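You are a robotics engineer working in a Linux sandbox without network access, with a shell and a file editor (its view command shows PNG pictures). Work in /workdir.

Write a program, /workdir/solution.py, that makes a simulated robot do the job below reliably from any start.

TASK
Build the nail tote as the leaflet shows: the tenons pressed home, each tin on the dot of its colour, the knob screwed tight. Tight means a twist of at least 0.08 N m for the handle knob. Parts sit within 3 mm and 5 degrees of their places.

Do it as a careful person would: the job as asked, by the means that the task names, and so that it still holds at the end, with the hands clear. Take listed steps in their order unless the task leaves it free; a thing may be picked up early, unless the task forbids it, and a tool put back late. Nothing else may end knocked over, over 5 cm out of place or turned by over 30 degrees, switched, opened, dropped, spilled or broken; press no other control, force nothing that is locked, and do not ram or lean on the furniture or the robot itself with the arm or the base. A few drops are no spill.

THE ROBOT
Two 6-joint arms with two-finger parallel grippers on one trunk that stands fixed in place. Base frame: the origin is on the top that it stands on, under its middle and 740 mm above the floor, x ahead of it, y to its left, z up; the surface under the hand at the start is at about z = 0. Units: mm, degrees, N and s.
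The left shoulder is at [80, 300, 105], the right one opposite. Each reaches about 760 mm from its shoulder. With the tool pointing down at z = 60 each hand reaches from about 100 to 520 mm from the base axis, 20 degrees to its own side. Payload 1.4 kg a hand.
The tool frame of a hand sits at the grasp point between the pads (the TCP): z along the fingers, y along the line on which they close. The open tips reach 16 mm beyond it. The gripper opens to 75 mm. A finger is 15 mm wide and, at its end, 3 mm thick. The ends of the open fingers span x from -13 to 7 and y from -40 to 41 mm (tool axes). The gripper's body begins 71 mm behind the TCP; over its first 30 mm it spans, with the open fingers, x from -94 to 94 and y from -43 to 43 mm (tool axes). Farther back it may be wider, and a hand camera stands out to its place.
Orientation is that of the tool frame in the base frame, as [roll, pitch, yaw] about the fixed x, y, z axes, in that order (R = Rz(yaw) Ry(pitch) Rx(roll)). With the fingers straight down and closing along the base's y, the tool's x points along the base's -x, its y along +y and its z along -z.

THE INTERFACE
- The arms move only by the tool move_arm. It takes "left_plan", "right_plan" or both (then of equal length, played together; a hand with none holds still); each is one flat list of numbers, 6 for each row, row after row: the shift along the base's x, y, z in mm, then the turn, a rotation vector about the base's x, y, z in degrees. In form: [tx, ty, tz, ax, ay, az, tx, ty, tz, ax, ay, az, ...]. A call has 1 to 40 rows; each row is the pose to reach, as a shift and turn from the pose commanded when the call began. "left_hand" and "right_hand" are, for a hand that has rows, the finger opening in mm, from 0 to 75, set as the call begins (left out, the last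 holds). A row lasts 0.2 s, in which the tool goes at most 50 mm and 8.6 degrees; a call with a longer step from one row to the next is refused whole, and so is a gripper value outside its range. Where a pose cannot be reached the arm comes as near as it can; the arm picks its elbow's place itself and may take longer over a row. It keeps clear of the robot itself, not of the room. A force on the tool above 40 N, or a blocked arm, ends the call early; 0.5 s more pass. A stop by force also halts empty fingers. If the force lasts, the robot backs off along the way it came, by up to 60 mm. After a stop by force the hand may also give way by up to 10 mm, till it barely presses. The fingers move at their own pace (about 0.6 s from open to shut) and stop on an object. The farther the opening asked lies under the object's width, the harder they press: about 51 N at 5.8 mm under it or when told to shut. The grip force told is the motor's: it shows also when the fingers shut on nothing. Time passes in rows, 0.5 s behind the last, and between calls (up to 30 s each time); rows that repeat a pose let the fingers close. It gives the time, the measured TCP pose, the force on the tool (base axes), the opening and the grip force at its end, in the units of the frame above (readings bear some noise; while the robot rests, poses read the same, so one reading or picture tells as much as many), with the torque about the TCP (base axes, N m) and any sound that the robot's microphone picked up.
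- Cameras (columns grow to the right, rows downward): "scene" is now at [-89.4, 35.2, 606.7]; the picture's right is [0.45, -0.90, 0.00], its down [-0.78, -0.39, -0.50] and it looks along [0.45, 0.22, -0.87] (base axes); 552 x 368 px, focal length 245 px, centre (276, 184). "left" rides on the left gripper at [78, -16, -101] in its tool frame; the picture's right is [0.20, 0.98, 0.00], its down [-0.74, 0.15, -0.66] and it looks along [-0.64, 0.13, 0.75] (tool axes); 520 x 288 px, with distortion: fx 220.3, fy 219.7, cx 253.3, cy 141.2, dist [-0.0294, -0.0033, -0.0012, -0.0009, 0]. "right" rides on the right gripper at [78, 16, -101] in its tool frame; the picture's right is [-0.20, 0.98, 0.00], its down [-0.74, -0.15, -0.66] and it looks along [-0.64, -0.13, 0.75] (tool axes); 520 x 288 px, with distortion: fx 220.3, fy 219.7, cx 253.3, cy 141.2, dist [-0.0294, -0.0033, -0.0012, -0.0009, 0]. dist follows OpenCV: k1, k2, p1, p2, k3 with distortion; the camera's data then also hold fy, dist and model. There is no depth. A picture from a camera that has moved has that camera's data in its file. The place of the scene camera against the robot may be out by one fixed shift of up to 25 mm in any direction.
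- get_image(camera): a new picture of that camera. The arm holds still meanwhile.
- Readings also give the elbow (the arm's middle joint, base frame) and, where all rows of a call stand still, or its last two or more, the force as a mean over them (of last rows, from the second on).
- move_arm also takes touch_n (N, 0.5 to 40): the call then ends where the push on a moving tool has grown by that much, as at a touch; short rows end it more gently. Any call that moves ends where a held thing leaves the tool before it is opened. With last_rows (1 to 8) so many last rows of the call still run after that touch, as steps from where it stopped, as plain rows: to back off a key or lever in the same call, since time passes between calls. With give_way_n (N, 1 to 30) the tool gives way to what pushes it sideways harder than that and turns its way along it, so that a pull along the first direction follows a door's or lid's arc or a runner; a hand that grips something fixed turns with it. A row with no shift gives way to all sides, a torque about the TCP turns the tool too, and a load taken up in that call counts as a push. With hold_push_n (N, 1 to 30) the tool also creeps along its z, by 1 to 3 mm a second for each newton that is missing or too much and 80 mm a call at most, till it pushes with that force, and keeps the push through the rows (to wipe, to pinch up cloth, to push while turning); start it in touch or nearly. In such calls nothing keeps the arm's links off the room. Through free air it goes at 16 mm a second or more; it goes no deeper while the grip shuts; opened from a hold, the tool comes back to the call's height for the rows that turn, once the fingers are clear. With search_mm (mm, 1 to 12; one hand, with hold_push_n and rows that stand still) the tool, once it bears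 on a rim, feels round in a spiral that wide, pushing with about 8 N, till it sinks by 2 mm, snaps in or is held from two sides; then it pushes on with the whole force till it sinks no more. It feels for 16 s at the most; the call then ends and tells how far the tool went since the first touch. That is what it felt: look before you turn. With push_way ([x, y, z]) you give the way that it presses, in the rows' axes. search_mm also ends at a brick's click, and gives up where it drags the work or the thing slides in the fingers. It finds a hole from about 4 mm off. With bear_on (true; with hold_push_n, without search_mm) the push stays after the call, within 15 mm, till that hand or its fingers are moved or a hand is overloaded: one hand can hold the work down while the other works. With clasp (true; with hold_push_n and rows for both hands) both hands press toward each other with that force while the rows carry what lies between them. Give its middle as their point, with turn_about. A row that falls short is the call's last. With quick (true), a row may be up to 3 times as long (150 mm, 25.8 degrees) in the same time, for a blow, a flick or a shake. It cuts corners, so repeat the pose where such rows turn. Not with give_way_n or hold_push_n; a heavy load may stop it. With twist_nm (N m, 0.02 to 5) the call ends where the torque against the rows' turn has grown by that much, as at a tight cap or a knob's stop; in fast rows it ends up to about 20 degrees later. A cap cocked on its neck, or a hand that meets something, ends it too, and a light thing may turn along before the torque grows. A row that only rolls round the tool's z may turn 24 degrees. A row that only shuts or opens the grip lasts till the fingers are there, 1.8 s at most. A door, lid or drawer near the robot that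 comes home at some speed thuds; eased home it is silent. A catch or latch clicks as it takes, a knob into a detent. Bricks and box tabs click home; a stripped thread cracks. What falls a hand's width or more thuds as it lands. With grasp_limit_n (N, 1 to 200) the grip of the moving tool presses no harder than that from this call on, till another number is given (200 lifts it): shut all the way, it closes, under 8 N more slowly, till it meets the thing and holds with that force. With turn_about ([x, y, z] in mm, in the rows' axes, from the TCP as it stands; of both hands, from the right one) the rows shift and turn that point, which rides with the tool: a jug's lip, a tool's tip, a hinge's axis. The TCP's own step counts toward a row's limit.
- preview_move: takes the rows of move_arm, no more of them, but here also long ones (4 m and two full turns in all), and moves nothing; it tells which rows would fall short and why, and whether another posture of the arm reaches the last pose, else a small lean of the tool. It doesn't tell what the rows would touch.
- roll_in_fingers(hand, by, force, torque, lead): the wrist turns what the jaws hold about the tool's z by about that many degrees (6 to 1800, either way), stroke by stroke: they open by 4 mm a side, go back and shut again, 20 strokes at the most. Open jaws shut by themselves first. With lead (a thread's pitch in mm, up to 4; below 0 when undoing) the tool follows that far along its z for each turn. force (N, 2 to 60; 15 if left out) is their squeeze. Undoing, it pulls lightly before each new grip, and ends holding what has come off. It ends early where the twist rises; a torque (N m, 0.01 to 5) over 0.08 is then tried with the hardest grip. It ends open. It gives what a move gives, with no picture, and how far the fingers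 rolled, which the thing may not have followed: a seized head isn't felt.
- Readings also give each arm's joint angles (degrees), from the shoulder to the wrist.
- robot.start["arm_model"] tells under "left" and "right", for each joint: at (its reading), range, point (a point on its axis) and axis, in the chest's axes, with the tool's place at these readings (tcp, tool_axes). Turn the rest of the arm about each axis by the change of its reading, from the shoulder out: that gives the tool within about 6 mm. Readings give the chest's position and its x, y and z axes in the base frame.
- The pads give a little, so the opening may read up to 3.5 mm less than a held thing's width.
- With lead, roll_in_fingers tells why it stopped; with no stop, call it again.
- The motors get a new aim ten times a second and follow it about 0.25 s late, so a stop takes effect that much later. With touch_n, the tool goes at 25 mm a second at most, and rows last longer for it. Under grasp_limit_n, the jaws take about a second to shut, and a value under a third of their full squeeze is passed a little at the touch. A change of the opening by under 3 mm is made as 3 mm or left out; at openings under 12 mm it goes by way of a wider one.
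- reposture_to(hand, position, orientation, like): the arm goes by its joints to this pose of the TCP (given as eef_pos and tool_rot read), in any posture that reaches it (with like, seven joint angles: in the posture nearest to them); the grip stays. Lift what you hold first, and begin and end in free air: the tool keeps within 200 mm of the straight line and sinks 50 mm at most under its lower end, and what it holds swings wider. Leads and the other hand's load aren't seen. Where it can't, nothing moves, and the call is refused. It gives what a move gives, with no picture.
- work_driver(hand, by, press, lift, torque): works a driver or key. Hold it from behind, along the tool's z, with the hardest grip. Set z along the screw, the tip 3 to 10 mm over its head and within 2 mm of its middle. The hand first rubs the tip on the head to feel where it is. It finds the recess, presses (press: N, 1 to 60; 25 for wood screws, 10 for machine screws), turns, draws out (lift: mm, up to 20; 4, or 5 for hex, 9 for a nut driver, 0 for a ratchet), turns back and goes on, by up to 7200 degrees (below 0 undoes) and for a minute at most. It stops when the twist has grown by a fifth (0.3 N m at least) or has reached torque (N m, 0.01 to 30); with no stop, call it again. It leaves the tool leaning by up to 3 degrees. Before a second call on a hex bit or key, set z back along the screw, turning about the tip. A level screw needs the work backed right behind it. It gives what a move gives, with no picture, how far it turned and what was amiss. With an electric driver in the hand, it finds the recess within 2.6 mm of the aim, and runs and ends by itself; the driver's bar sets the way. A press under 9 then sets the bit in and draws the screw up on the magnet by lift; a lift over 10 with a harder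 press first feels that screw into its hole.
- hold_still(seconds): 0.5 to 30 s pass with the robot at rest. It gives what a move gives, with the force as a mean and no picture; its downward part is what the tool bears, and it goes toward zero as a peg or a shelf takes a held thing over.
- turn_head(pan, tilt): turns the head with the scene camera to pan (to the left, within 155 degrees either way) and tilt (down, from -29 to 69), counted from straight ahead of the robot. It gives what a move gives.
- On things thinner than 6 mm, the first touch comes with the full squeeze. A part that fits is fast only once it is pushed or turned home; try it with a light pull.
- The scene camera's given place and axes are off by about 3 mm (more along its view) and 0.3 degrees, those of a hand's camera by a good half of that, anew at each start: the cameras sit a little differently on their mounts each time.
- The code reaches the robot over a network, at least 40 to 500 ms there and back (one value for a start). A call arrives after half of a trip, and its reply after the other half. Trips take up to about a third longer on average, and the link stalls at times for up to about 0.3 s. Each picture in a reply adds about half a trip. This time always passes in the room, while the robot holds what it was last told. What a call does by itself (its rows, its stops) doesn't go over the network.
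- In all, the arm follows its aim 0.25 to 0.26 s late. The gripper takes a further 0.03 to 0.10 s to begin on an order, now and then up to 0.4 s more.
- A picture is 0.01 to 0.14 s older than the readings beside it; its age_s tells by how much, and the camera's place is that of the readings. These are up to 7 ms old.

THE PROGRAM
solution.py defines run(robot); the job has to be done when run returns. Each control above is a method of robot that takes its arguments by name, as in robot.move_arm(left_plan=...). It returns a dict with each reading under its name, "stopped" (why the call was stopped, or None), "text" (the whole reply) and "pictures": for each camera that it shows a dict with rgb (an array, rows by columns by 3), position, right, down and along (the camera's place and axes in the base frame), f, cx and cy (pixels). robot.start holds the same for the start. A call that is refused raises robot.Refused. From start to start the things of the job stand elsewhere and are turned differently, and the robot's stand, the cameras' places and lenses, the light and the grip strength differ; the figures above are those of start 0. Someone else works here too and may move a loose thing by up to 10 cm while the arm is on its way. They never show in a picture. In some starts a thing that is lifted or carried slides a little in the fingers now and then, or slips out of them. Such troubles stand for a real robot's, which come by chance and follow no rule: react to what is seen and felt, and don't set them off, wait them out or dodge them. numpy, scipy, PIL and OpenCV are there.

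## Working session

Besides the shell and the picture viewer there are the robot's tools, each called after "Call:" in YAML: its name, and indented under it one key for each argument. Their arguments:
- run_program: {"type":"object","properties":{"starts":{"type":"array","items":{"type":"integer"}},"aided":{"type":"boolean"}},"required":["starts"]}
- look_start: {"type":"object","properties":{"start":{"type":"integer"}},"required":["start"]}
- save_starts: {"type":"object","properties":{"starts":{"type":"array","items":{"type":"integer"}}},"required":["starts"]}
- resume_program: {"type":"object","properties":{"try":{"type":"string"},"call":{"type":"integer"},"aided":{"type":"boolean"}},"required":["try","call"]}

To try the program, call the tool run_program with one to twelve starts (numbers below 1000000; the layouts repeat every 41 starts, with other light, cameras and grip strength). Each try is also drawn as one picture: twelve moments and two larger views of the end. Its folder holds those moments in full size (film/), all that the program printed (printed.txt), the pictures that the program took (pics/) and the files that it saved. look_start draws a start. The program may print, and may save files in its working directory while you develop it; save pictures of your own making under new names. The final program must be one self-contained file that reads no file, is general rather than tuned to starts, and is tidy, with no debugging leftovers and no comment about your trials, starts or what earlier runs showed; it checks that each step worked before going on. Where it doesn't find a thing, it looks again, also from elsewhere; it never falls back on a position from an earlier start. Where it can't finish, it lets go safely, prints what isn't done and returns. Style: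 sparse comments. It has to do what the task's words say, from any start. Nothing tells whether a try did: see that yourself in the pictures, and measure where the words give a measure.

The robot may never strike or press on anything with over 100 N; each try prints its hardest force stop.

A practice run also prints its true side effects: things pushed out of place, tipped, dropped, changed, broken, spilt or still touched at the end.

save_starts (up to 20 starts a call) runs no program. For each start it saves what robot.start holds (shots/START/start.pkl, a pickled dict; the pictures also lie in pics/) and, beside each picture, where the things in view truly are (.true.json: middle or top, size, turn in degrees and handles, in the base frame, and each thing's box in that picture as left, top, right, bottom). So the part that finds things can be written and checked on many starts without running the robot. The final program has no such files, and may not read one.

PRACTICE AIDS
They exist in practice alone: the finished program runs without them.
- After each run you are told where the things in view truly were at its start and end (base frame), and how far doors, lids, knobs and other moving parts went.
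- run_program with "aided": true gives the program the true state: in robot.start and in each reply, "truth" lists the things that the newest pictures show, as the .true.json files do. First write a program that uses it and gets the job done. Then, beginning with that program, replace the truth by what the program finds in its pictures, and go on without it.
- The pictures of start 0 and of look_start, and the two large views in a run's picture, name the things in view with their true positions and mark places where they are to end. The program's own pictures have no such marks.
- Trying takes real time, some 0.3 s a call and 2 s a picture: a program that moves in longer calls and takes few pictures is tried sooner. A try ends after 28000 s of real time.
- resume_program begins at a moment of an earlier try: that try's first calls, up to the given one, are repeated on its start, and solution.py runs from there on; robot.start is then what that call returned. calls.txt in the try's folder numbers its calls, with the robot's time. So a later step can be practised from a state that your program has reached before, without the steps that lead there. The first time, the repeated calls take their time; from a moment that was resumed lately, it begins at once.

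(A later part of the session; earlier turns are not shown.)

Call:
run_program:
  starts: [30,31,32,33,34,35,36,37,38,39,40]

```text
start 30: the program ran to its end; ended at 1396 s after 821 calls; force stops 0; side effects: none; picture: runs/062_start30/film.png
truly, at the start (base frame, mm): tote floor middle [275.0, 162.0, 7.0], turned 49.0 degrees; long divider middle [435.0, 140.0, 24.0], turned -90.0 degrees; tote side middle [475.0, 140.0, 24.0], turned -90.0 degrees; tote side middle [515.0, 140.0, 24.0], turned -90.0 degrees; red nail tin middle [499.0, -124.0, 29.0], turned 167.0 degrees; yellow nail tin middle [243.0, -215.0, 29.0], turned -72.0 degrees; blue nail tin middle [329.0, -41.0, 29.0], turned -148.0 degrees; white nail tin middle [172.0, -135.0, 29.0], turned -29.0 degrees; black nail tin middle [259.0, -89.0, 29.0], turned -99.0 degrees; orange nail tin middle [373.0, -203.0, 29.0], turned -126.0 degrees; handle rod middle [459.0, 390.0, 22.0], turned 0.0 degrees; cross divider middle [310.0, 347.0, 30.0], turned -90.0 degrees; cross divider middle [310.0, 389.0, 30.0], turned -90.0 degrees; tote end middle [310.0, 431.0, 87.0], turned -90.0 degrees; tote end middle [310.0, 473.0, 87.0], turned -90.0 degrees; handle knob middle [105.0, -22.0, 11.0], turned 162.0 degrees
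truly, at the end (base frame, mm): tote floor middle [260.0, 84.0, 7.0], turned -91.0 degrees; long divider middle [260.0, 84.0, 34.0], turned -91.0 degrees; tote side middle [318.0, 82.0, 34.0], turned -91.0 degrees; tote side middle [202.0, 85.0, 34.0], turned -91.0 degrees; red nail tin middle [234.0, 148.0, 43.0], turned -151.0 degrees; yellow nail tin middle [231.0, 84.0, 43.0], turned -29.0 degrees; blue nail tin middle [231.0, 21.0, 43.0], turned 152.0 degrees; white nail tin middle [292.0, 146.0, 43.0], turned -8.0 degrees; black nail tin middle [289.0, 82.0, 43.0], turned -83.0 degrees; orange nail tin middle [288.0, 21.0, 43.0], turned 175.0 degrees; handle rod middle [261.0, 84.0, 143.0], turned 179.0 degrees; cross divider middle [261.0, 115.0, 28.0], turned -91.0 degrees; cross divider middle [260.0, 53.0, 28.0], turned -92.0 degrees; tote end middle [258.0, -12.0, 85.0], turned -91.0 degrees; tote end middle [262.0, 180.0, 85.0], turned -91.0 degrees; handle knob middle [258.0, -30.0, 143.0], turned 179.0 degrees

start 31: the program ran to its end; ended at 1918 s after 900 calls; force stops 0; side effects: none; picture: runs/062_start31/film.png
truly, at the start (base frame, mm): tote floor middle [238.0, 66.0, 7.0], turned 96.0 degrees; long divider middle [385.0, 40.0, 24.0], turned -90.0 degrees; tote side middle [425.0, 40.0, 24.0], turned -90.0 degrees; tote side middle [465.0, 40.0, 24.0], turned -90.0 degrees; red nail tin middle [370.0, -123.0, 29.0], turned 34.0 degrees; yellow nail tin middle [105.0, -69.0, 29.0], turned 5.0 degrees; blue nail tin middle [510.0, -212.0, 29.0], turned -76.0 degrees; white nail tin middle [3.0, -95.0, 29.0], turned 134.0 degrees; black nail tin middle [210.0, -127.0, 29.0], turned -78.0 degrees; orange nail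 tin middle [295.0, -139.0, 29.0], turned 125.0 degrees; handle rod middle [409.0, 290.0, 22.0], turned 0.0 degrees; cross divider middle [260.0, 247.0, 30.0], turned -90.0 degrees; cross divider middle [260.0, 289.0, 30.0], turned -90.0 degrees; tote end middle [260.0, 331.0, 87.0], turned -90.0 degrees; tote end middle [260.0, 373.0, 87.0], turned -90.0 degrees; handle knob middle [375.0, -253.0, 11.0], turned 152.0 degrees
truly, at the end (base frame, mm): tote floor middle [252.0, 60.0, 7.0], turned -90.0 degrees; long divider middle [251.0, 60.0, 34.0], turned -90.0 degrees; tote side middle [310.0, 60.0, 34.0], turned -90.0 degrees; tote side middle [194.0, 60.0, 34.0], turned -90.0 degrees; red nail tin middle [222.0, 123.0, 43.0], turned 67.0 degrees; yellow nail tin middle [223.0, 61.0, 43.0], turned 5.0 degrees; blue nail tin middle [223.0, -4.0, 43.0], turned -61.0 degrees; white nail tin middle [280.0, 122.0, 43.0], turned 179.0 degrees; black nail tin middle [281.0, 62.0, 43.0], turned -82.0 degrees; orange nail tin middle [280.0, -4.0, 43.0], turned 48.0 degrees; handle rod middle [200.0, 498.0, 16.0], turned 136.0 degrees; cross divider middle [252.0, 91.0, 28.0], turned -90.0 degrees; cross divider middle [252.0, 29.0, 28.0], turned -90.0 degrees; tote end middle [252.0, -36.0, 85.0], turned -90.0 degrees; tote end middle [252.0, 156.0, 85.0], turned -90.0 degrees; handle knob middle [375.0, -253.0, 11.0], turned 152.0 degrees
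Stopped: the left arm cannot stand there. Not done: rod, knob

start 32: the program ran to its end; ended at 1307 s after 834 calls; force stops 0; side effects: none; picture: runs/062_start32/film.png
truly, at the start (base frame, mm): tote floor middle [244.0, 89.0, 7.0], turned -31.0 degrees; long divider middle [435.0, 40.0, 24.0], turned -90.0 degrees; tote side middle [475.0, 40.0, 24.0], turned -90.0 degrees; tote side middle [515.0, 40.0, 24.0], turned -90.0 degrees; red nail tin middle [139.0, -224.0, 29.0], turned 101.0 degrees; yellow nail tin middle [493.0, -140.0, 29.0], turned -127.0 degrees; blue nail tin middle [269.0, -116.0, 29.0], turned -176.0 degrees; white nail tin middle [475.0, -228.0, 29.0], turned 45.0 degrees; black nail tin middle [306.0, -268.0, 29.0], turned -26.0 degrees; orange nail tin middle [80.0, -126.0, 29.0], turned 141.0 degrees; handle rod middle [459.0, 290.0, 22.0], turned 0.0 degrees; cross divider middle [310.0, 247.0, 30.0], turned -90.0 degrees; cross divider middle [310.0, 289.0, 30.0], turned -90.0 degrees; tote end middle [310.0, 331.0, 87.0], turned -90.0 degrees; tote end middle [310.0, 373.0, 87.0], turned -90.0 degrees; handle knob middle [390.0, -193.0, 11.0], turned -24.0 degrees
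truly, at the end (base frame, mm): tote floor middle [251.0, 71.0, 7.0], turned -93.0 degrees; long divider middle [250.0, 71.0, 34.0], turned -93.0 degrees; tote side middle [308.0, 69.0, 34.0], turned -92.0 degrees; tote side middle [193.0, 74.0, 34.0], turned -92.0 degrees; red nail tin middle [225.0, 136.0, 43.0], turned -155.0 degrees; yellow nail tin middle [222.0, 72.0, 43.0], turned -86.0 degrees; blue nail tin middle [220.0, 10.0, 43.0], turned 151.0 degrees; white nail tin middle [282.0, 133.0, 43.0], turned 147.0 degrees; black nail tin middle [280.0, 70.0, 43.0], turned 16.0 degrees; orange nail tin middle [276.0, 6.0, 43.0], turned 123.0 degrees; handle rod middle [251.0, 72.0, 143.0], turned -2.0 degrees; cross divider middle [252.0, 102.0, 28.0], turned -93.0 degrees; cross divider middle [249.0, 40.0, 28.0], turned -92.0 degrees; tote end middle [246.0, -25.0, 85.0], turned -92.0 degrees; tote end middle [255.0, 167.0, 85.0], turned -93.0 degrees; handle knob middle [246.0, -42.0, 143.0], turned -2.0 degrees

start 33: the program ran to its end; ended at 1341 s after 790 calls; force stops 0; side effects: none; picture: runs/062_start33/film.png
truly, at the start (base frame, mm): tote floor middle [293.0, 159.0, 7.0], turned -79.0 degrees; long divider middle [435.0, 140.0, 24.0], turned -90.0 degrees; tote side middle [475.0, 140.0, 24.0], turned -90.0 degrees; tote side middle [515.0, 140.0, 24.0], turned -90.0 degrees; red nail tin middle [381.0, -45.0, 29.0], turned 47.0 degrees; yellow nail tin middle [259.0, -216.0, 29.0], turned -131.0 degrees; blue nail tin middle [211.0, -70.0, 29.0], turned -21.0 degrees; white nail tin middle [91.0, 116.0, 29.0], turned -24.0 degrees; black nail tin middle [519.0, -145.0, 29.0], turned 17.0 degrees; orange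 nail tin middle [120.0, -33.0, 29.0], turned -46.0 degrees; handle rod middle [459.0, 390.0, 22.0], turned 0.0 degrees; cross divider middle [310.0, 347.0, 30.0], turned -90.0 degrees; cross divider middle [310.0, 389.0, 30.0], turned -90.0 degrees; tote end middle [310.0, 431.0, 87.0], turned -90.0 degrees; tote end middle [310.0, 473.0, 87.0], turned -90.0 degrees; handle knob middle [590.0, -86.0, 11.0], turned 104.0 degrees
truly, at the end (base frame, mm): tote floor middle [252.0, 71.0, 7.0], turned -90.0 degrees; long divider middle [252.0, 71.0, 34.0], turned -90.0 degrees; tote side middle [311.0, 71.0, 34.0], turned -90.0 degrees; tote side middle [194.0, 72.0, 34.0], turned -90.0 degrees; red nail tin middle [224.0, 135.0, 43.0], turned 63.0 degrees; yellow nail tin middle [224.0, 71.0, 43.0], turned -115.0 degrees; blue nail tin middle [223.0, 8.0, 43.0], turned -20.0 degrees; white nail tin middle [282.0, 133.0, 43.0], turned 6.0 degrees; black nail tin middle [281.0, 72.0, 43.0], turned 49.0 degrees; orange nail tin middle [282.0, 8.0, 43.0], turned -91.0 degrees; handle rod middle [252.0, 72.0, 143.0], turned 0.0 degrees; cross divider middle [252.0, 102.0, 28.0], turned -90.0 degrees; cross divider middle [252.0, 40.0, 28.0], turned -90.0 degrees; tote end middle [252.0, -25.0, 85.0], turned -90.0 degrees; tote end middle [253.0, 167.0, 85.0], turned -90.0 degrees; handle knob middle [252.0, -42.0, 143.0], turned -180.0 degrees

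start 34: the program ran to its end; ended at 1516 s after 846 calls; force stops 0; side effects: none; picture: runs/062_start34/film.png
truly, at the start (base frame, mm): tote floor middle [260.0, 220.0, 7.0], turned -90.0 degrees; long divider middle [385.0, 190.0, 24.0], turned -90.0 degrees; tote side middle [425.0, 190.0, 24.0], turned -90.0 degrees; tote side middle [465.0, 190.0, 24.0], turned -90.0 degrees; red nail tin middle [175.0, 5.0, 29.0], turned -36.0 degrees; yellow nail tin middle [2.0, 100.0, 29.0], turned -126.0 degrees; blue nail tin middle [141.0, -67.0, 29.0], turned 111.0 degrees; white nail tin middle [134.0, 133.0, 29.0], turned 153.0 degrees; black nail tin middle [307.0, 28.0, 29.0], turned 114.0 degrees; orange nail tin middle [452.0, -66.0, 29.0], turned -18.0 degrees; handle rod middle [409.0, 440.0, 22.0], turned 0.0 degrees; cross divider middle [260.0, 397.0, 30.0], turned -90.0 degrees; cross divider middle [260.0, 439.0, 30.0], turned -90.0 degrees; tote end middle [260.0, 481.0, 87.0], turned -90.0 degrees; tote end middle [260.0, 523.0, 87.0], turned -90.0 degrees; handle knob middle [336.0, -135.0, 11.0], turned 0.0 degrees
truly, at the end (base frame, mm): tote floor middle [256.0, 71.0, 7.0], turned -91.0 degrees; long divider middle [256.0, 71.0, 34.0], turned -91.0 degrees; tote side middle [315.0, 70.0, 34.0], turned -91.0 degrees; tote side middle [199.0, 72.0, 34.0], turned -91.0 degrees; red nail tin middle [229.0, 135.0, 43.0], turned -52.0 degrees; yellow nail tin middle [228.0, 71.0, 43.0], turned 48.0 degrees; blue nail tin middle [227.0, 8.0, 43.0], turned 138.0 degrees; white nail tin middle [288.0, 132.0, 43.0], turned -179.0 degrees; black nail tin middle [286.0, 71.0, 43.0], turned 22.0 degrees; orange nail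 tin middle [284.0, 8.0, 43.0], turned -96.0 degrees; handle rod middle [257.0, 72.0, 144.0], turned -1.0 degrees; cross divider middle [257.0, 102.0, 28.0], turned -91.0 degrees; cross divider middle [256.0, 40.0, 28.0], turned -91.0 degrees; tote end middle [255.0, -25.0, 85.0], turned -91.0 degrees; tote end middle [258.0, 167.0, 85.0], turned -91.0 degrees; handle knob middle [255.0, -42.0, 144.0], turned -1.0 degrees

start 35: the program ran to its end; ended at 1694 s after 835 calls; force stops 0; side effects: none; picture: runs/062_start35/film.png
truly, at the start (base frame, mm): tote floor middle [309.0, 183.0, 7.0], turned -84.0 degrees; long divider middle [435.0, 140.0, 24.0], turned -90.0 degrees; tote side middle [475.0, 140.0, 24.0], turned -90.0 degrees; tote side middle [515.0, 140.0, 24.0], turned -90.0 degrees; red nail tin middle [407.0, -3.0, 29.0], turned 41.0 degrees; yellow nail tin middle [364.0, -78.0, 29.0], turned -178.0 degrees; blue nail tin middle [486.0, -79.0, 29.0], turned 102.0 degrees; white nail tin middle [337.0, -1.0, 29.0], turned -102.0 degrees; black nail tin middle [318.0, -221.0, 29.0], turned 39.0 degrees; orange nail tin middle [175.0, -74.0, 29.0], turned 151.0 degrees; handle rod middle [459.0, 390.0, 22.0], turned 0.0 degrees; cross divider middle [310.0, 347.0, 30.0], turned -90.0 degrees; cross divider middle [310.0, 389.0, 30.0], turned -90.0 degrees; tote end middle [310.0, 431.0, 87.0], turned -90.0 degrees; tote end middle [310.0, 473.0, 87.0], turned -90.0 degrees; handle knob middle [113.0, 83.0, 11.0], turned -50.0 degrees
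truly, at the end (base frame, mm): tote floor middle [244.0, 83.0, 7.0], turned -92.0 degrees; long divider middle [244.0, 84.0, 34.0], turned -92.0 degrees; tote side middle [302.0, 81.0, 34.0], turned -92.0 degrees; tote side middle [187.0, 86.0, 34.0], turned -92.0 degrees; red nail tin middle [218.0, 147.0, 43.0], turned 53.0 degrees; yellow nail tin middle [215.0, 84.0, 43.0], turned -132.0 degrees; blue nail tin middle [213.0, 22.0, 43.0], turned 84.0 degrees; white nail tin middle [278.0, 144.0, 43.0], turned 90.0 degrees; black nail tin middle [274.0, 83.0, 43.0], turned 63.0 degrees; orange nail tin middle [272.0, 21.0, 43.0], turned 72.0 degrees; handle rod middle [244.0, 84.0, 144.0], turned 178.0 degrees; cross divider middle [246.0, 114.0, 28.0], turned -92.0 degrees; cross divider middle [243.0, 52.0, 28.0], turned -92.0 degrees; tote end middle [241.0, -13.0, 85.0], turned -92.0 degrees; tote end middle [248.0, 179.0, 85.0], turned -92.0 degrees; handle knob middle [241.0, -30.0, 144.0], turned -2.0 degrees

start 36: the program ran to its end; ended at 2166 s after 995 calls; force stops 0; side effects: none; picture: runs/062_start36/film.png
truly, at the start (base frame, mm): tote floor middle [296.0, 169.0, 7.0], turned -95.0 degrees; long divider middle [435.0, 140.0, 24.0], turned -90.0 degrees; tote side middle [475.0, 140.0, 24.0], turned -90.0 degrees; tote side middle [515.0, 140.0, 24.0], turned -90.0 degrees; red nail tin middle [378.0, -131.0, 29.0], turned -86.0 degrees; yellow nail tin middle [131.0, 36.0, 29.0], turned 145.0 degrees; blue nail tin middle [473.0, -97.0, 29.0], turned -93.0 degrees; white nail tin middle [163.0, -90.0, 29.0], turned -134.0 degrees; black nail tin middle [301.0, -36.0, 29.0], turned 132.0 degrees; orange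 nail tin middle [116.0, 133.0, 29.0], turned -5.0 degrees; handle rod middle [459.0, 390.0, 22.0], turned 0.0 degrees; cross divider middle [310.0, 347.0, 30.0], turned -90.0 degrees; cross divider middle [310.0, 389.0, 30.0], turned -90.0 degrees; tote end middle [310.0, 431.0, 87.0], turned -90.0 degrees; tote end middle [310.0, 473.0, 87.0], turned -90.0 degrees; handle knob middle [457.0, -26.0, 11.0], turned 131.0 degrees
truly, at the end (base frame, mm): tote floor middle [271.0, 66.0, 7.0], turned -93.0 degrees; long divider middle [271.0, 65.0, 34.0], turned -93.0 degrees; tote side middle [329.0, 63.0, 34.0], turned -93.0 degrees; tote side middle [213.0, 69.0, 34.0], turned -93.0 degrees; red nail tin middle [250.0, 131.0, 43.0], turned -83.0 degrees; yellow nail tin middle [241.0, 68.0, 43.0], turned 140.0 degrees; blue nail tin middle [239.0, 5.0, 43.0], turned -109.0 degrees; white nail tin middle [303.0, 127.0, 43.0], turned -108.0 degrees; black nail tin middle [300.0, 65.0, 43.0], turned 123.0 degrees; orange nail tin middle [296.0, 2.0, 43.0], turned -85.0 degrees; handle rod middle [271.0, 67.0, 143.0], turned 177.0 degrees; cross divider middle [272.0, 97.0, 28.0], turned -93.0 degrees; cross divider middle [269.0, 35.0, 28.0], turned -93.0 degrees; tote end middle [266.0, -30.0, 85.0], turned -93.0 degrees; tote end middle [275.0, 162.0, 85.0], turned -93.0 degrees; handle knob middle [384.0, 37.0, 11.0], turned 92.0 degrees
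Stopped: the knob is not where it was. Not done: knob

start 37: the program ran to its end; ended at 1424 s after 924 calls; force stops 0; side effects: none; picture: runs/062_start37/film.png
truly, at the start (base frame, mm): tote floor middle [320.0, 214.0, 7.0], turned -96.0 degrees; long divider middle [435.0, 190.0, 24.0], turned -90.0 degrees; tote side middle [475.0, 190.0, 24.0], turned -90.0 degrees; tote side middle [515.0, 190.0, 24.0], turned -90.0 degrees; red nail tin middle [36.0, 167.0, 29.0], turned -137.0 degrees; yellow nail tin middle [461.0, -53.0, 29.0], turned 45.0 degrees; blue nail tin middle [229.0, 36.0, 29.0], turned -43.0 degrees; white nail tin middle [531.0, -9.0, 29.0], turned 179.0 degrees; black nail tin middle [368.0, 29.0, 29.0], turned 125.0 degrees; orange nail tin middle [375.0, -87.0, 29.0], turned 174.0 degrees; handle rod middle [459.0, 440.0, 22.0], turned 0.0 degrees; cross divider middle [310.0, 397.0, 30.0], turned -90.0 degrees; cross divider middle [310.0, 439.0, 30.0], turned -90.0 degrees; tote end middle [310.0, 481.0, 87.0], turned -90.0 degrees; tote end middle [310.0, 523.0, 87.0], turned -90.0 degrees; handle knob middle [144.0, 244.0, 11.0], turned 38.0 degrees
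truly, at the end (base frame, mm): tote floor middle [244.0, 72.0, 7.0], turned -90.0 degrees; long divider middle [244.0, 73.0, 34.0], turned -90.0 degrees; tote side middle [302.0, 72.0, 34.0], turned -90.0 degrees; tote side middle [186.0, 73.0, 34.0], turned -91.0 degrees; red nail tin middle [215.0, 134.0, 43.0], turned -68.0 degrees; yellow nail tin middle [216.0, 72.0, 43.0], turned 73.0 degrees; blue nail tin middle [215.0, 10.0, 43.0], turned -147.0 degrees; white nail tin middle [273.0, 135.0, 43.0], turned -90.0 degrees; black nail tin middle [274.0, 71.0, 43.0], turned 109.0 degrees; orange nail tin middle [272.0, 10.0, 43.0], turned 113.0 degrees; handle rod middle [244.0, 73.0, 144.0], turned 180.0 degrees; cross divider middle [244.0, 103.0, 28.0], turned -90.0 degrees; cross divider middle [244.0, 41.0, 28.0], turned -90.0 degrees; tote end middle [243.0, -24.0, 85.0], turned -91.0 degrees; tote end middle [245.0, 168.0, 85.0], turned -90.0 degrees; handle knob middle [243.0, -41.0, 144.0], turned 180.0 degrees

start 38: the program ran to its end; ended at 1613 s after 772 calls; force stops 0; side effects: none; picture: runs/062_start38/film.png
truly, at the start (base frame, mm): tote floor middle [314.0, 57.0, 7.0], turned -91.0 degrees; long divider middle [435.0, 40.0, 24.0], turned -90.0 degrees; tote side middle [475.0, 40.0, 24.0], turned -90.0 degrees; tote side middle [515.0, 40.0, 24.0], turned -90.0 degrees; red nail tin middle [460.0, -201.0, 29.0], turned -36.0 degrees; yellow nail tin middle [74.0, -101.0, 29.0], turned 97.0 degrees; blue nail tin middle [386.0, -236.0, 29.0], turned 172.0 degrees; white nail tin middle [285.0, -153.0, 29.0], turned 81.0 degrees; black nail tin middle [378.0, -153.0, 29.0], turned 115.0 degrees; orange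 nail tin middle [171.0, 4.0, 29.0], turned -86.0 degrees; handle rod middle [459.0, 290.0, 22.0], turned 0.0 degrees; cross divider middle [310.0, 247.0, 30.0], turned -90.0 degrees; cross divider middle [310.0, 289.0, 30.0], turned -90.0 degrees; tote end middle [310.0, 331.0, 87.0], turned -90.0 degrees; tote end middle [310.0, 373.0, 87.0], turned -90.0 degrees; handle knob middle [318.0, -220.0, 11.0], turned 63.0 degrees
truly, at the end (base frame, mm): tote floor middle [248.0, 71.0, 7.0], turned -91.0 degrees; long divider middle [249.0, 71.0, 34.0], turned -91.0 degrees; tote side middle [306.0, 70.0, 34.0], turned -91.0 degrees; tote side middle [191.0, 72.0, 34.0], turned -91.0 degrees; red nail tin middle [221.0, 134.0, 43.0], turned 7.0 degrees; yellow nail tin middle [220.0, 72.0, 43.0], turned 81.0 degrees; blue nail tin middle [220.0, 9.0, 43.0], turned -162.0 degrees; white nail tin middle [277.0, 133.0, 43.0], turned 170.0 degrees; black nail tin middle [277.0, 70.0, 43.0], turned 122.0 degrees; orange nail tin middle [276.0, 8.0, 43.0], turned -178.0 degrees; handle rod middle [248.0, 72.0, 143.0], turned -1.0 degrees; cross divider middle [249.0, 102.0, 28.0], turned -91.0 degrees; cross divider middle [248.0, 40.0, 28.0], turned -91.0 degrees; tote end middle [247.0, -25.0, 85.0], turned -91.0 degrees; tote end middle [250.0, 167.0, 85.0], turned -91.0 degrees; handle knob middle [247.0, -42.0, 143.0], turned 179.0 degrees

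start 39: the program ran to its end; ended at 1501 s after 843 calls; force stops 0; side effects: none; picture: runs/062_start39/film.png
truly, at the start (base frame, mm): tote floor middle [316.0, 159.0, 7.0], turned -90.0 degrees; long divider middle [435.0, 140.0, 24.0], turned -90.0 degrees; tote side middle [475.0, 140.0, 24.0], turned -90.0 degrees; tote side middle [515.0, 140.0, 24.0], turned -90.0 degrees; red nail tin middle [429.0, -45.0, 29.0], turned 155.0 degrees; yellow nail tin middle [128.0, 28.0, 29.0], turned 80.0 degrees; blue nail tin middle [342.0, -6.0, 29.0], turned -144.0 degrees; white nail tin middle [494.0, -149.0, 29.0], turned 105.0 degrees; black nail tin middle [211.0, -197.0, 29.0], turned -12.0 degrees; orange nail tin middle [331.0, -90.0, 29.0], turned -175.0 degrees; handle rod middle [459.0, 390.0, 22.0], turned 0.0 degrees; cross divider middle [310.0, 347.0, 30.0], turned -90.0 degrees; cross divider middle [310.0, 389.0, 30.0], turned -90.0 degrees; tote end middle [310.0, 431.0, 87.0], turned -90.0 degrees; tote end middle [310.0, 473.0, 87.0], turned -90.0 degrees; handle knob middle [133.0, -70.0, 11.0], turned 100.0 degrees
truly, at the end (base frame, mm): tote floor middle [257.0, 75.0, 7.0], turned -91.0 degrees; long divider middle [257.0, 75.0, 34.0], turned -91.0 degrees; tote side middle [315.0, 74.0, 34.0], turned -91.0 degrees; tote side middle [199.0, 75.0, 34.0], turned -91.0 degrees; red nail tin middle [229.0, 138.0, 43.0], turned -176.0 degrees; yellow nail tin middle [229.0, 76.0, 43.0], turned 78.0 degrees; blue nail tin middle [228.0, 13.0, 43.0], turned 109.0 degrees; white nail tin middle [286.0, 137.0, 43.0], turned -156.0 degrees; black nail tin middle [285.0, 74.0, 43.0], turned 30.0 degrees; orange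 nail tin middle [286.0, 13.0, 43.0], turned 62.0 degrees; handle rod middle [257.0, 75.0, 144.0], turned 179.0 degrees; cross divider middle [257.0, 106.0, 28.0], turned -91.0 degrees; cross divider middle [256.0, 44.0, 28.0], turned -91.0 degrees; tote end middle [256.0, -21.0, 85.0], turned -90.0 degrees; tote end middle [258.0, 171.0, 85.0], turned -91.0 degrees; handle knob middle [256.0, -38.0, 144.0], turned -1.0 degrees

start 40: the program ran to its end; ended at 1635 s after 868 calls; force stops 0; side effects: none; picture: runs/062_start40/film.png
truly, at the start (base frame, mm): tote floor middle [276.0, 184.0, 7.0], turned 119.0 degrees; long divider middle [435.0, 140.0, 24.0], turned -90.0 degrees; tote side middle [475.0, 140.0, 24.0], turned -90.0 degrees; tote side middle [515.0, 140.0, 24.0], turned -90.0 degrees; red nail tin middle [248.0, -110.0, 29.0], turned 44.0 degrees; yellow nail tin middle [325.0, -74.0, 29.0], turned 17.0 degrees; blue nail tin middle [248.0, -24.0, 29.0], turned -36.0 degrees; white nail tin middle [422.0, -17.0, 29.0], turned -26.0 degrees; black nail tin middle [151.0, -13.0, 29.0], turned 56.0 degrees; orange nail tin middle [285.0, -210.0, 29.0], turned 10.0 degrees; handle rod middle [459.0, 390.0, 22.0], turned 0.0 degrees; cross divider middle [310.0, 347.0, 30.0], turned -90.0 degrees; cross divider middle [310.0, 389.0, 30.0], turned -90.0 degrees; tote end middle [310.0, 431.0, 87.0], turned -90.0 degrees; tote end middle [310.0, 473.0, 87.0], turned -90.0 degrees; handle knob middle [450.0, -123.0, 11.0], turned 157.0 degrees
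truly, at the end (base frame, mm): tote floor middle [236.0, 84.0, 7.0], turned -91.0 degrees; long divider middle [236.0, 83.0, 34.0], turned -91.0 degrees; tote side middle [294.0, 82.0, 34.0], turned -91.0 degrees; tote side middle [178.0, 85.0, 34.0], turned -91.0 degrees; red nail tin middle [209.0, 146.0, 43.0], turned 53.0 degrees; yellow nail tin middle [208.0, 84.0, 43.0], turned 47.0 degrees; blue nail tin middle [205.0, 22.0, 43.0], turned 2.0 degrees; white nail tin middle [267.0, 146.0, 43.0], turned 48.0 degrees; black nail tin middle [265.0, 83.0, 43.0], turned 40.0 degrees; orange nail tin middle [263.0, 20.0, 43.0], turned -52.0 degrees; handle rod middle [236.0, 84.0, 143.0], turned -1.0 degrees; cross divider middle [237.0, 115.0, 28.0], turned -92.0 degrees; cross divider middle [235.0, 53.0, 28.0], turned -91.0 degrees; tote end middle [234.0, -12.0, 85.0], turned -91.0 degrees; tote end middle [238.0, 180.0, 85.0], turned -91.0 degrees; handle knob middle [235.0, -146.0, 11.0], turned 172.0 degrees
Stopped: the right arm cannot stand there. Not done: knob
```

```bash
cd /workdir/runs; ls 062_start31 062_start31/film; ls 062_start31/pics | tail -5; tail -n 5 062_start31/calls.txt | cut -c1-400; cat 062_start31/printed.txt; wc -l 062_start{31,36,40}/calls.txt
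```

```text
062_start31:
calls.txt
film
film.png
pics
printed.txt
solution.py

062_start31/film:
00_0s.png
01_73s.png
02_207s.png
03_391s.png
04_617s.png
05_850s.png
06_1177s.png
07_1664s.png
08_1825s.png
09_1875s.png
10_1888s.png
11_1918s.png
953_scene.png
955_scene.json
955_scene.png
957_scene.json
957_scene.png
896 1909.6 s move_arm
897 1911.0 s move_arm
898 1913.3 s move_arm
899 1915.2 s move_arm
900 1917.7 s move_arm
Stopped: the left arm cannot stand there. Not done: rod, knob
  900 062_start31/calls.txt
  995 062_start36/calls.txt
  868 062_start40/calls.txt
 2763 total
```

View /workdir/runs/062_start31/film.png

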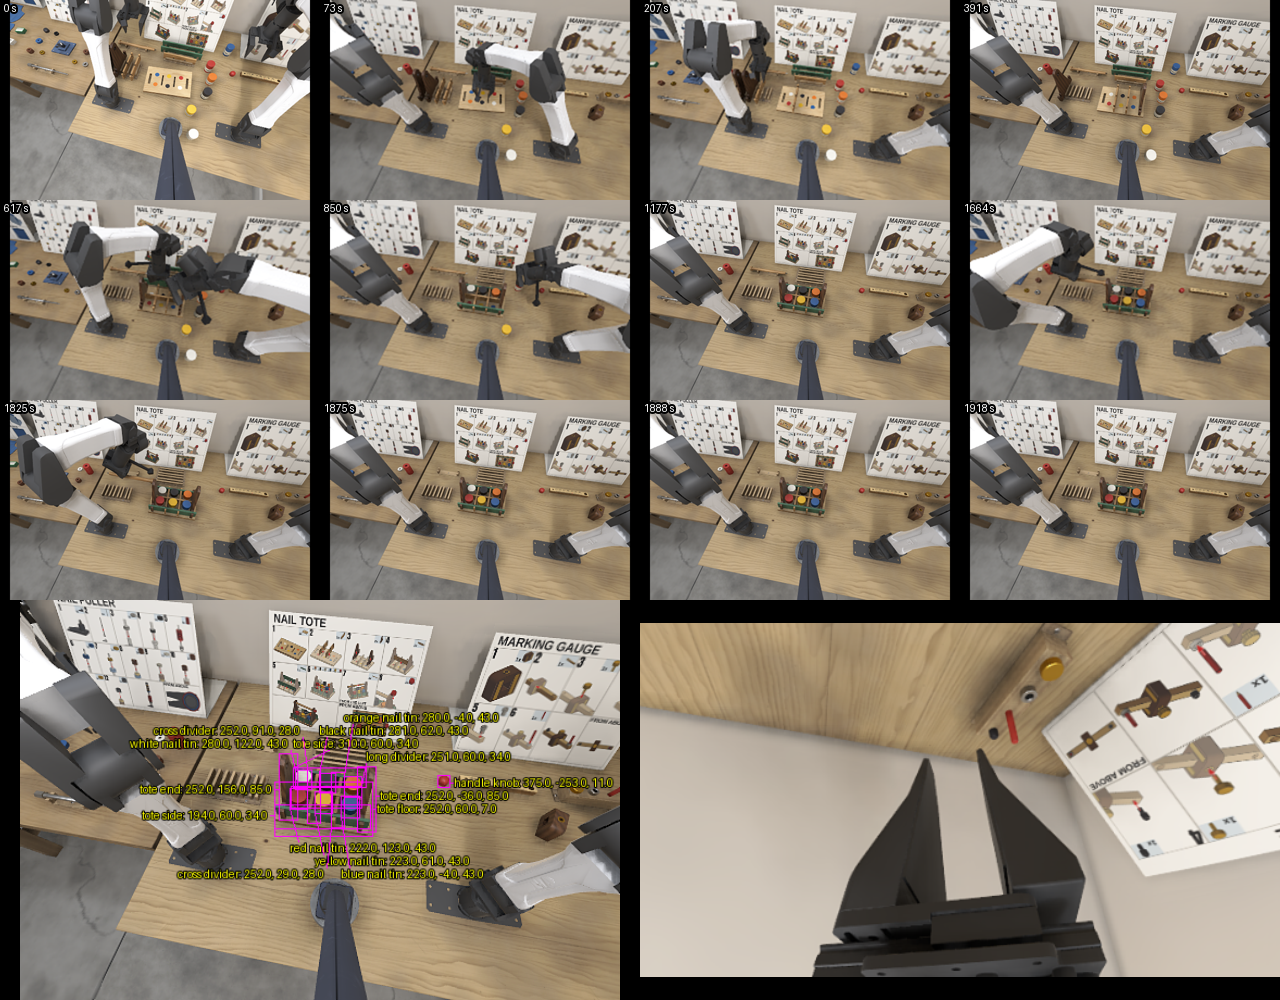

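```bash
cd /workdir/runs; cat > ../dev/mont.py <<'E'
import sys,glob,cv2,numpy as np
run=sys.argv[1]; ks=eval(sys.argv[2]); cols=int(sys.argv[3]) if len(sys.argv)>3 else 4; W=1600//cols
ims=[]
for k in ks:
    f=glob.glob(f'/workdir/runs/{run}/pics/{k:03d}_*.png')
    if not f: continue
    f=f[0]; im=cv2.imread(f); cam=f.split('_')[-1][:-4]
    im=im[30:335] if cam=='scene' else im[::-1,::-1]
    im=cv2.resize(im,(W,int(W*288/520)),interpolation=cv2.INTER_AREA if W<520 else cv2.INTER_CUBIC).copy(); cv2.putText(im,f'{k} {cam[0]}',(3,16),0,.55,(0,0,0),3); cv2.putText(im,f'{k} {cam[0]}',(3,16),0,.55,(0,255,255),1); ims.append(im)
while len(ims)%cols: ims.append(ims[0]*0)
cv2.imwrite('/tmp/a.jpg',np.vstack([np.hstack(ims[i:i+cols]) for i in range(0,len(ims),cols)]),[1,88])
E
cat 062_start31/pics/957_scene.json | cut -c1-600; echo; ls 062_start31/pics/*.png | sed 's/.*\///;s/.png//;s/eft//;s/ight//;s/cene//' | awk -F_ '$1>560' | tr '\n' ' '; echo; awk '$1>560 && $1<900 {printf "%s:%d%s ",$1,$2,substr($4,1,1)}' 062_start31/calls.txt | cut -c1-3000
```

```text
{"position": [-82.0, 13.7, 606.9], "right": [0.1731, -0.9849, 0.0], "down": [-0.8529, -0.1499, -0.5], "along": [0.4925, 0.0865, -0.866], "f": 243.8, "cx": 276.0, "cy": 184.0, "age_s": 0.03}

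562_r 564_r 566_r 577_r 584_r 587_l 589_l 599_l 601_l 604_l 606_l 610_l 612_l 614_l 617_r 619_r 621_r 623_r 633_r 639_r 643_l 645_l 650_l 654_l 656_l 659_l 664_l 668_l 670_l 672_l 675_r 677_r 679_l 681_l 695_s 696_s 698_l 701_r 705_l 708_r 712_l 716_r 720_l 722_l 733_l 740_l 742_l 744_l 755_l 756_r 759_l 760_r 763_l 764_r 766_l 767_r 769_l 770_r 786_l 787_r 805_l 806_r 823_l 824_r 827_l 828_r 840_l 841_r 851_l 852_r 861_l 862_r 864_l 865_r 874_l 875_r 884_l 885_r 894_s 896_l 897_r 899_l 900_r 903_l 904_r 906_l 907_r 909_l 910_r 916_l 917_r 918_s 921_s 924_r 926_r 939_r 941_s 943_s 945_s 947_s 949_s 951_s 953_s 955_s 957_s 
561:1022m 562:1028m 563:1028g 564:1031m 565:1031g 566:1037m 567:1037g 568:1040m 569:1040g 570:1042m 571:1043m 572:1044m 573:1046m 574:1048m 575:1049m 576:1051m 577:1052m 578:1052g 579:1054m 580:1056m 581:1057m 582:1059m 583:1061m 584:1061g 585:1067m 586:1070m 587:1077m 588:1077g 589:1079m 590:1080g 591:1082m 592:1083m 593:1085m 594:1086m 595:1087g 596:1089m 597:1091m 598:1093m 599:1093g 600:1097m 601:1097g 602:1100m 603:1100g 604:1103m 605:1104m 606:1106m 607:1107m 608:1107g 609:1109m 610:1111m 611:1113m 612:1113g 613:1118m 614:1118g 615:1122m 616:1122g 617:1128m 618:1134m 619:1134g 620:1136m 621:1137g 622:1141m 623:1141g 624:1143m 625:1144g 626:1145m 627:1146m 628:1148m 629:1150m 630:1151m 631:1152m 632:1159m 633:1160m 634:1162m 635:1164m 636:1171m 637:1175m 638:1175g 639:1176g 640:1192m 641:1192g 642:1216m 643:1223m 644:1223g 645:1260m 646:1263m 647:1264g 648:1297m 649:1303m 650:1304g 651:1340m 652:1344m 653:1344g 654:1379m 655:1380p 656:1387m 657:1387g 658:1424m 659:1434m 660:1434g 661:1437m 662:1437g 663:1439m 664:1440m 665:1441m 666:1443m 667:1444m 668:1446m 669:1448m 670:1450m 671:1459m 672:1461m 673:1461g 674:1464m 675:1466m 676:1467m 677:1468m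 678:1470m 679:1472m 680:1472g 681:1475m 682:1475g 683:1477m 684:1478g 685:1479m 686:1481m 687:1482m 688:1484m 689:1485m 690:1487m 691:1488m 692:1490m 693:1497m 694:1498m 695:1498g 696:1499g 697:1505m 698:1506g 699:1506g 700:1512p 701:1518m 702:1518g 703:1519g 704:1526m 705:1526g 706:1527g 707:1534m 708:1534g 709:1535g 710:1541m 711:1542p 712:1543m 713:1543p 714:1544m 715:1545p 716:1547m 717:1547p 718:1550m 719:1551p 720:1553m 721:1554p 722:1557m 723:1557p 724:1559m 725:1559g 726:1560g 727:1565p 728:1567m 729:1567p 730:1568m 731:1569p 732:1570m 733:1570p 734:1572m 735:1572p 736:1575m 737:1576p 738:1579m 739:1579p 740:1582m 741:1582p 742:1584m 743:1584g 744:1585g 745:1590p 746:1591m 747:1592p 748:1593m 749:1593p 750:1595m 751:1595p 752:1597m 753:1597p 754:1600m 755:1600p 756:1603m 757:1604p 758:1607m 759:1607p 760:1609m 761:1609g 762:1610g 763:1615p 764:1617m 765:1618g 766:1618g 767:1623p 768:1624p 769:1631m 770:1632m 771:1633m 772:1635m 773:1636m 774:1639m 775:1642m 776:1645m 777:1647m 778:1647g 779:1648g 780:1654m 781:1655m 782:1656m 783:1658m 784:1661m 785:1664m 786:1667m 787:1668m 788:1669g 789:1669g 790:1676m 791:1677m 792:1678m 793:1680m 794:1683m 795:1686m 796:1689m 797:1691m 798:1691g 799:1692g 800:1698m 801:1698g 802:1699g 803:1705m 804:1706m 805:1707m 806:1709m 807:1712m 808:1715m 809:1718m 810:1719m 811:1720g 812:1720g 813:1726m 814:1728m 815:1729m 816:1731m 817:1734m 818:1737m 819:1739m 820:1741m 821:1742g 822:1742g 823:1748m 824:1749m 825:1751m 826:1752m 827:1755m 828:1758m 829:1761m 830:1761g 831:1765m 832:1766g 833:1766g 834:1773m 835:1773g 836:1774g 837:1779p 838:1785m 839:1785g 840:1786g 841:1793m 842:1793g 843:1794g 844:1800m 845:1801g 846:1801g 847:1807m 848:1808m 849:1810m 850:1811m 851:1813m 852:1814g 853:1814g 854:1815g 855:1818p 856:1824m 857:1825g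 858:1829m 859:1833m 860:1834g 
```

```bash
cd /workdir/dev; python3 mont.py 062_start31 "[679,681,695,696,698,701,705,708,712,716,720,722,733,740,742,744,755,756,759,760]" 5
```

```text
(no output)
```

View /tmp/a.jpg

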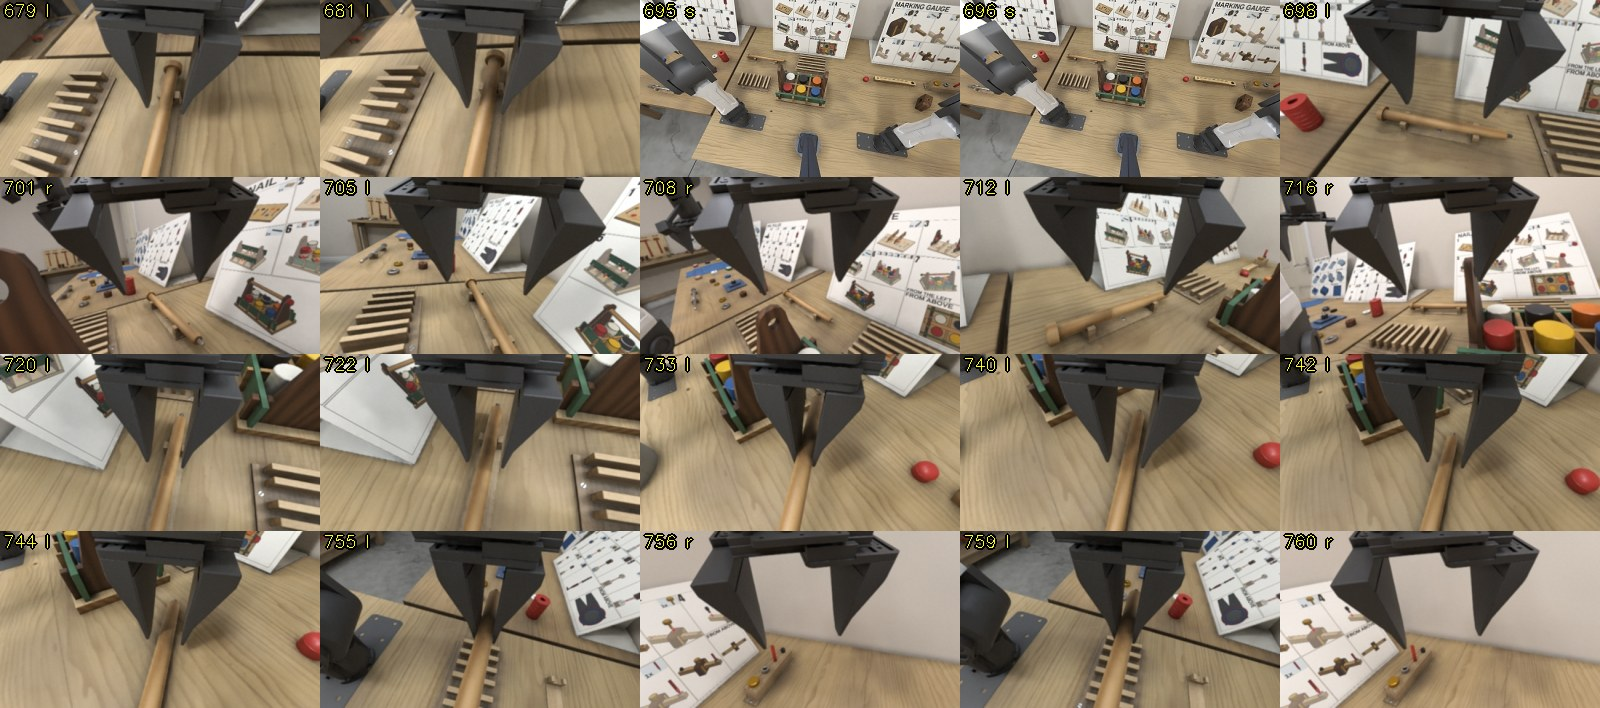

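```bash
cd /workdir/dev; python3 mont.py 062_start31 "[763,764,766,769,786,787,805,806,823,827,840,851,861,864,874,884,894,896,899,903,906,909,916,918,921]" 5
```

```text
(no output)
```

View /tmp/a.jpg

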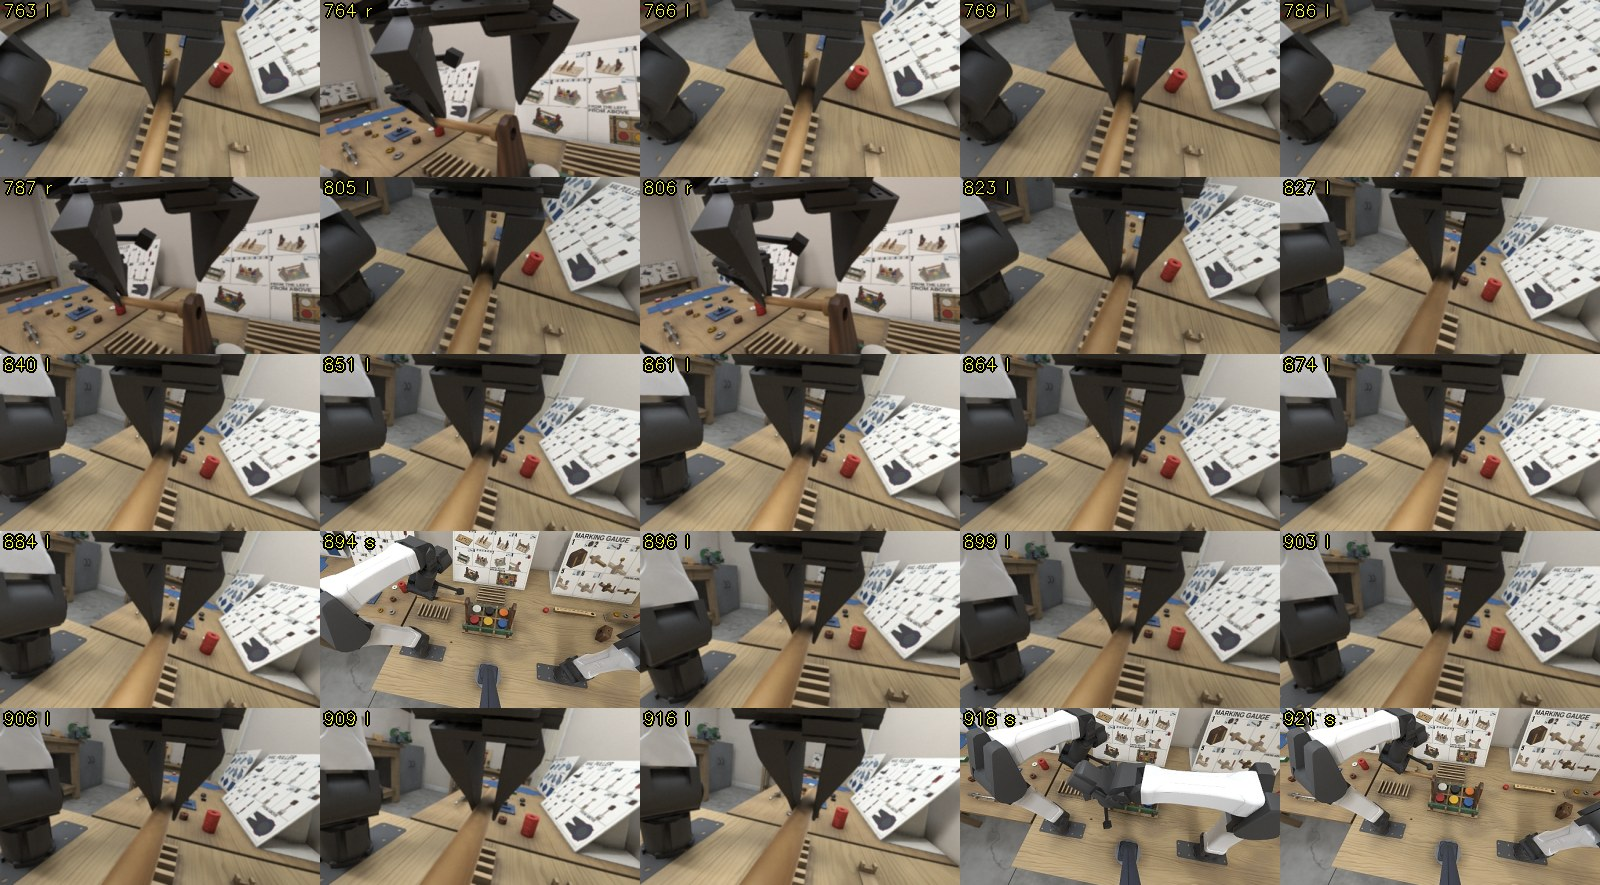

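```bash
cd /workdir/runs; for s in 36 40; do ls 062_start$s/pics/*.png | sed 's/.*\///;s/.png//;s/eft//;s/ight//;s/cene//' | sort -n | awk -F_ '$1>690' | tr '\n' ' '; echo; echo; done; cd ../dev;  python3 mont.py 062_start40 "[int(f.split('/')[-1].split('_')[0]) for f in sorted(glob.glob('/workdir/runs/062_start40/pics/*.png'))][-42:-12]" 6
```

```text
695_r 699_r 703_r 706_l 709_l 712_r 714_r 716_l 718_l 727_l 728_r 730_l 731_r 733_l 734_r 737_l 738_r 740_l 741_r 751_l 752_r 756_l 757_r 768_l 770_l 776_l 777_r 779_l 780_r 783_l 784_r 786_l 787_r 790_l 791_r 805_l 806_r 811_l 812_r 815_l 816_r 822_r 825_s 826_s 828_l 831_r 834_l 839_l 841_l 851_s 852_s 854_l 857_r 860_l 865_l 867_l 879_s 880_s 882_l 885_r 889_l 891_l 900_s 901_s 903_l 906_r 909_r 911_s 912_s 914_l 917_r 921_l 923_l 931_s 932_s 934_l 937_r 941_l 943_l 956_s 957_s 959_l 962_r 966_l 968_l 980_s 981_s 983_l 986_r 993_s 996_l 998_l 999_s 1008_s 1009_s 1011_l 1014_r 1018_l 1020_l 1021_s 1034_s 1035_s 1037_l 1040_r 1044_l 1046_l 

695_l 697_l 701_l 704_l 710_l 712_l 714_l 717_r 719_r 722_l 724_l 730_l 737_l 739_l 741_l 745_r 747_r 749_l 751_l 761_l 762_r 764_l 765_r 767_l 768_r 771_l 772_r 775_l 776_r 787_l 788_r 792_l 793_r 805_l 807_l 816_l 817_r 819_l 820_r 822_l 823_r 825_l 826_r 828_l 829_r 845_l 846_r 858_l 859_r 864_l 865_r 874_r 876_r 884_r 886_s 888_r 889_s 891_r 892_s 894_r 895_s 897_r 898_s 900_r 901_s 903_r 904_s 906_r 907_s 909_r 910_s 912_r 913_s 915_r 916_s 918_r 921_r 928_r 
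```

View /tmp/a.jpg

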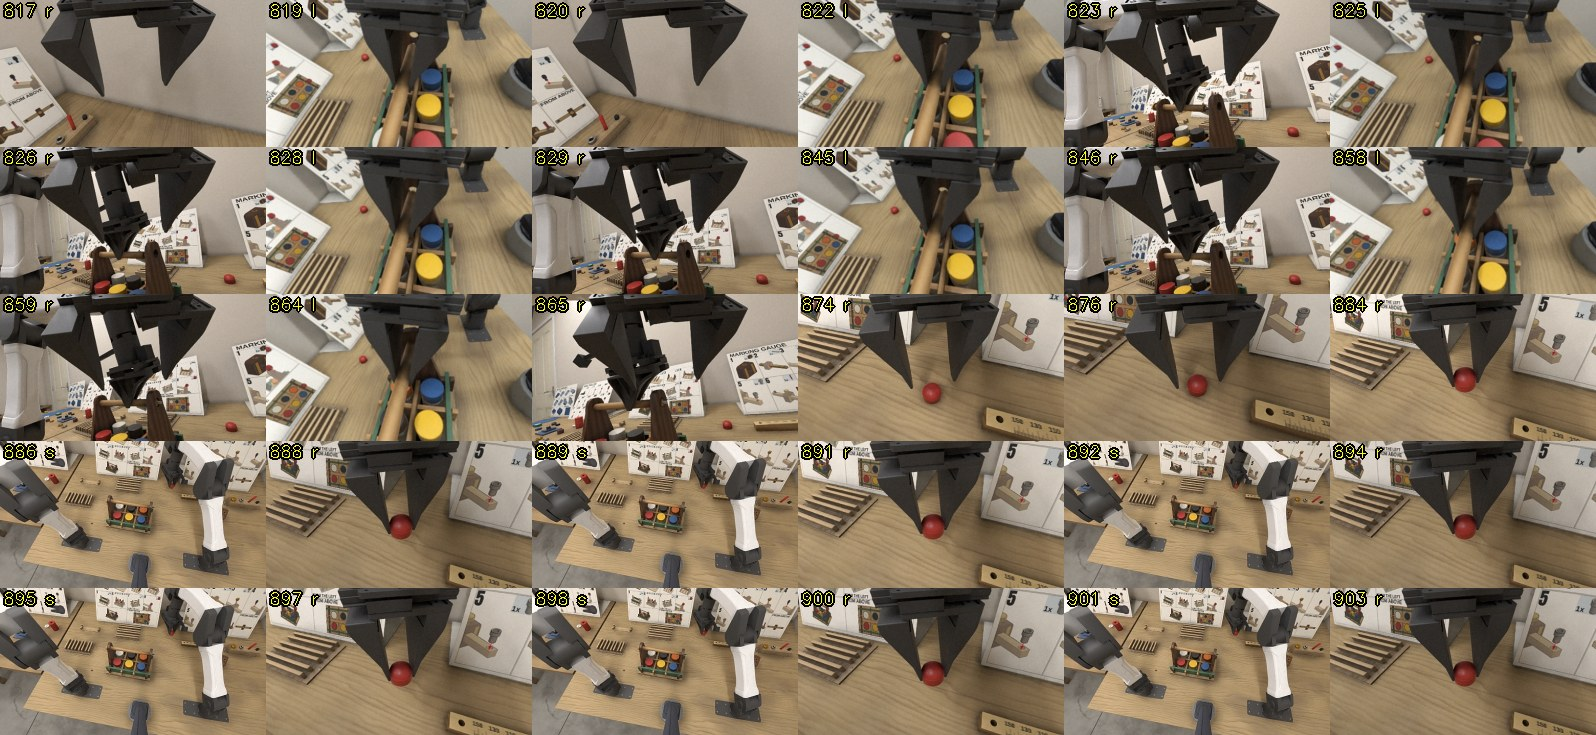

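```bash
cd /workdir/dev; python3 mont.py 062_start36 "[811,815,816,822,825,828,831,834,839,841,851,854,857,860,865,867,879,882,889,891,903,921,923,941,943]" 5
```

```text
(no output)
```

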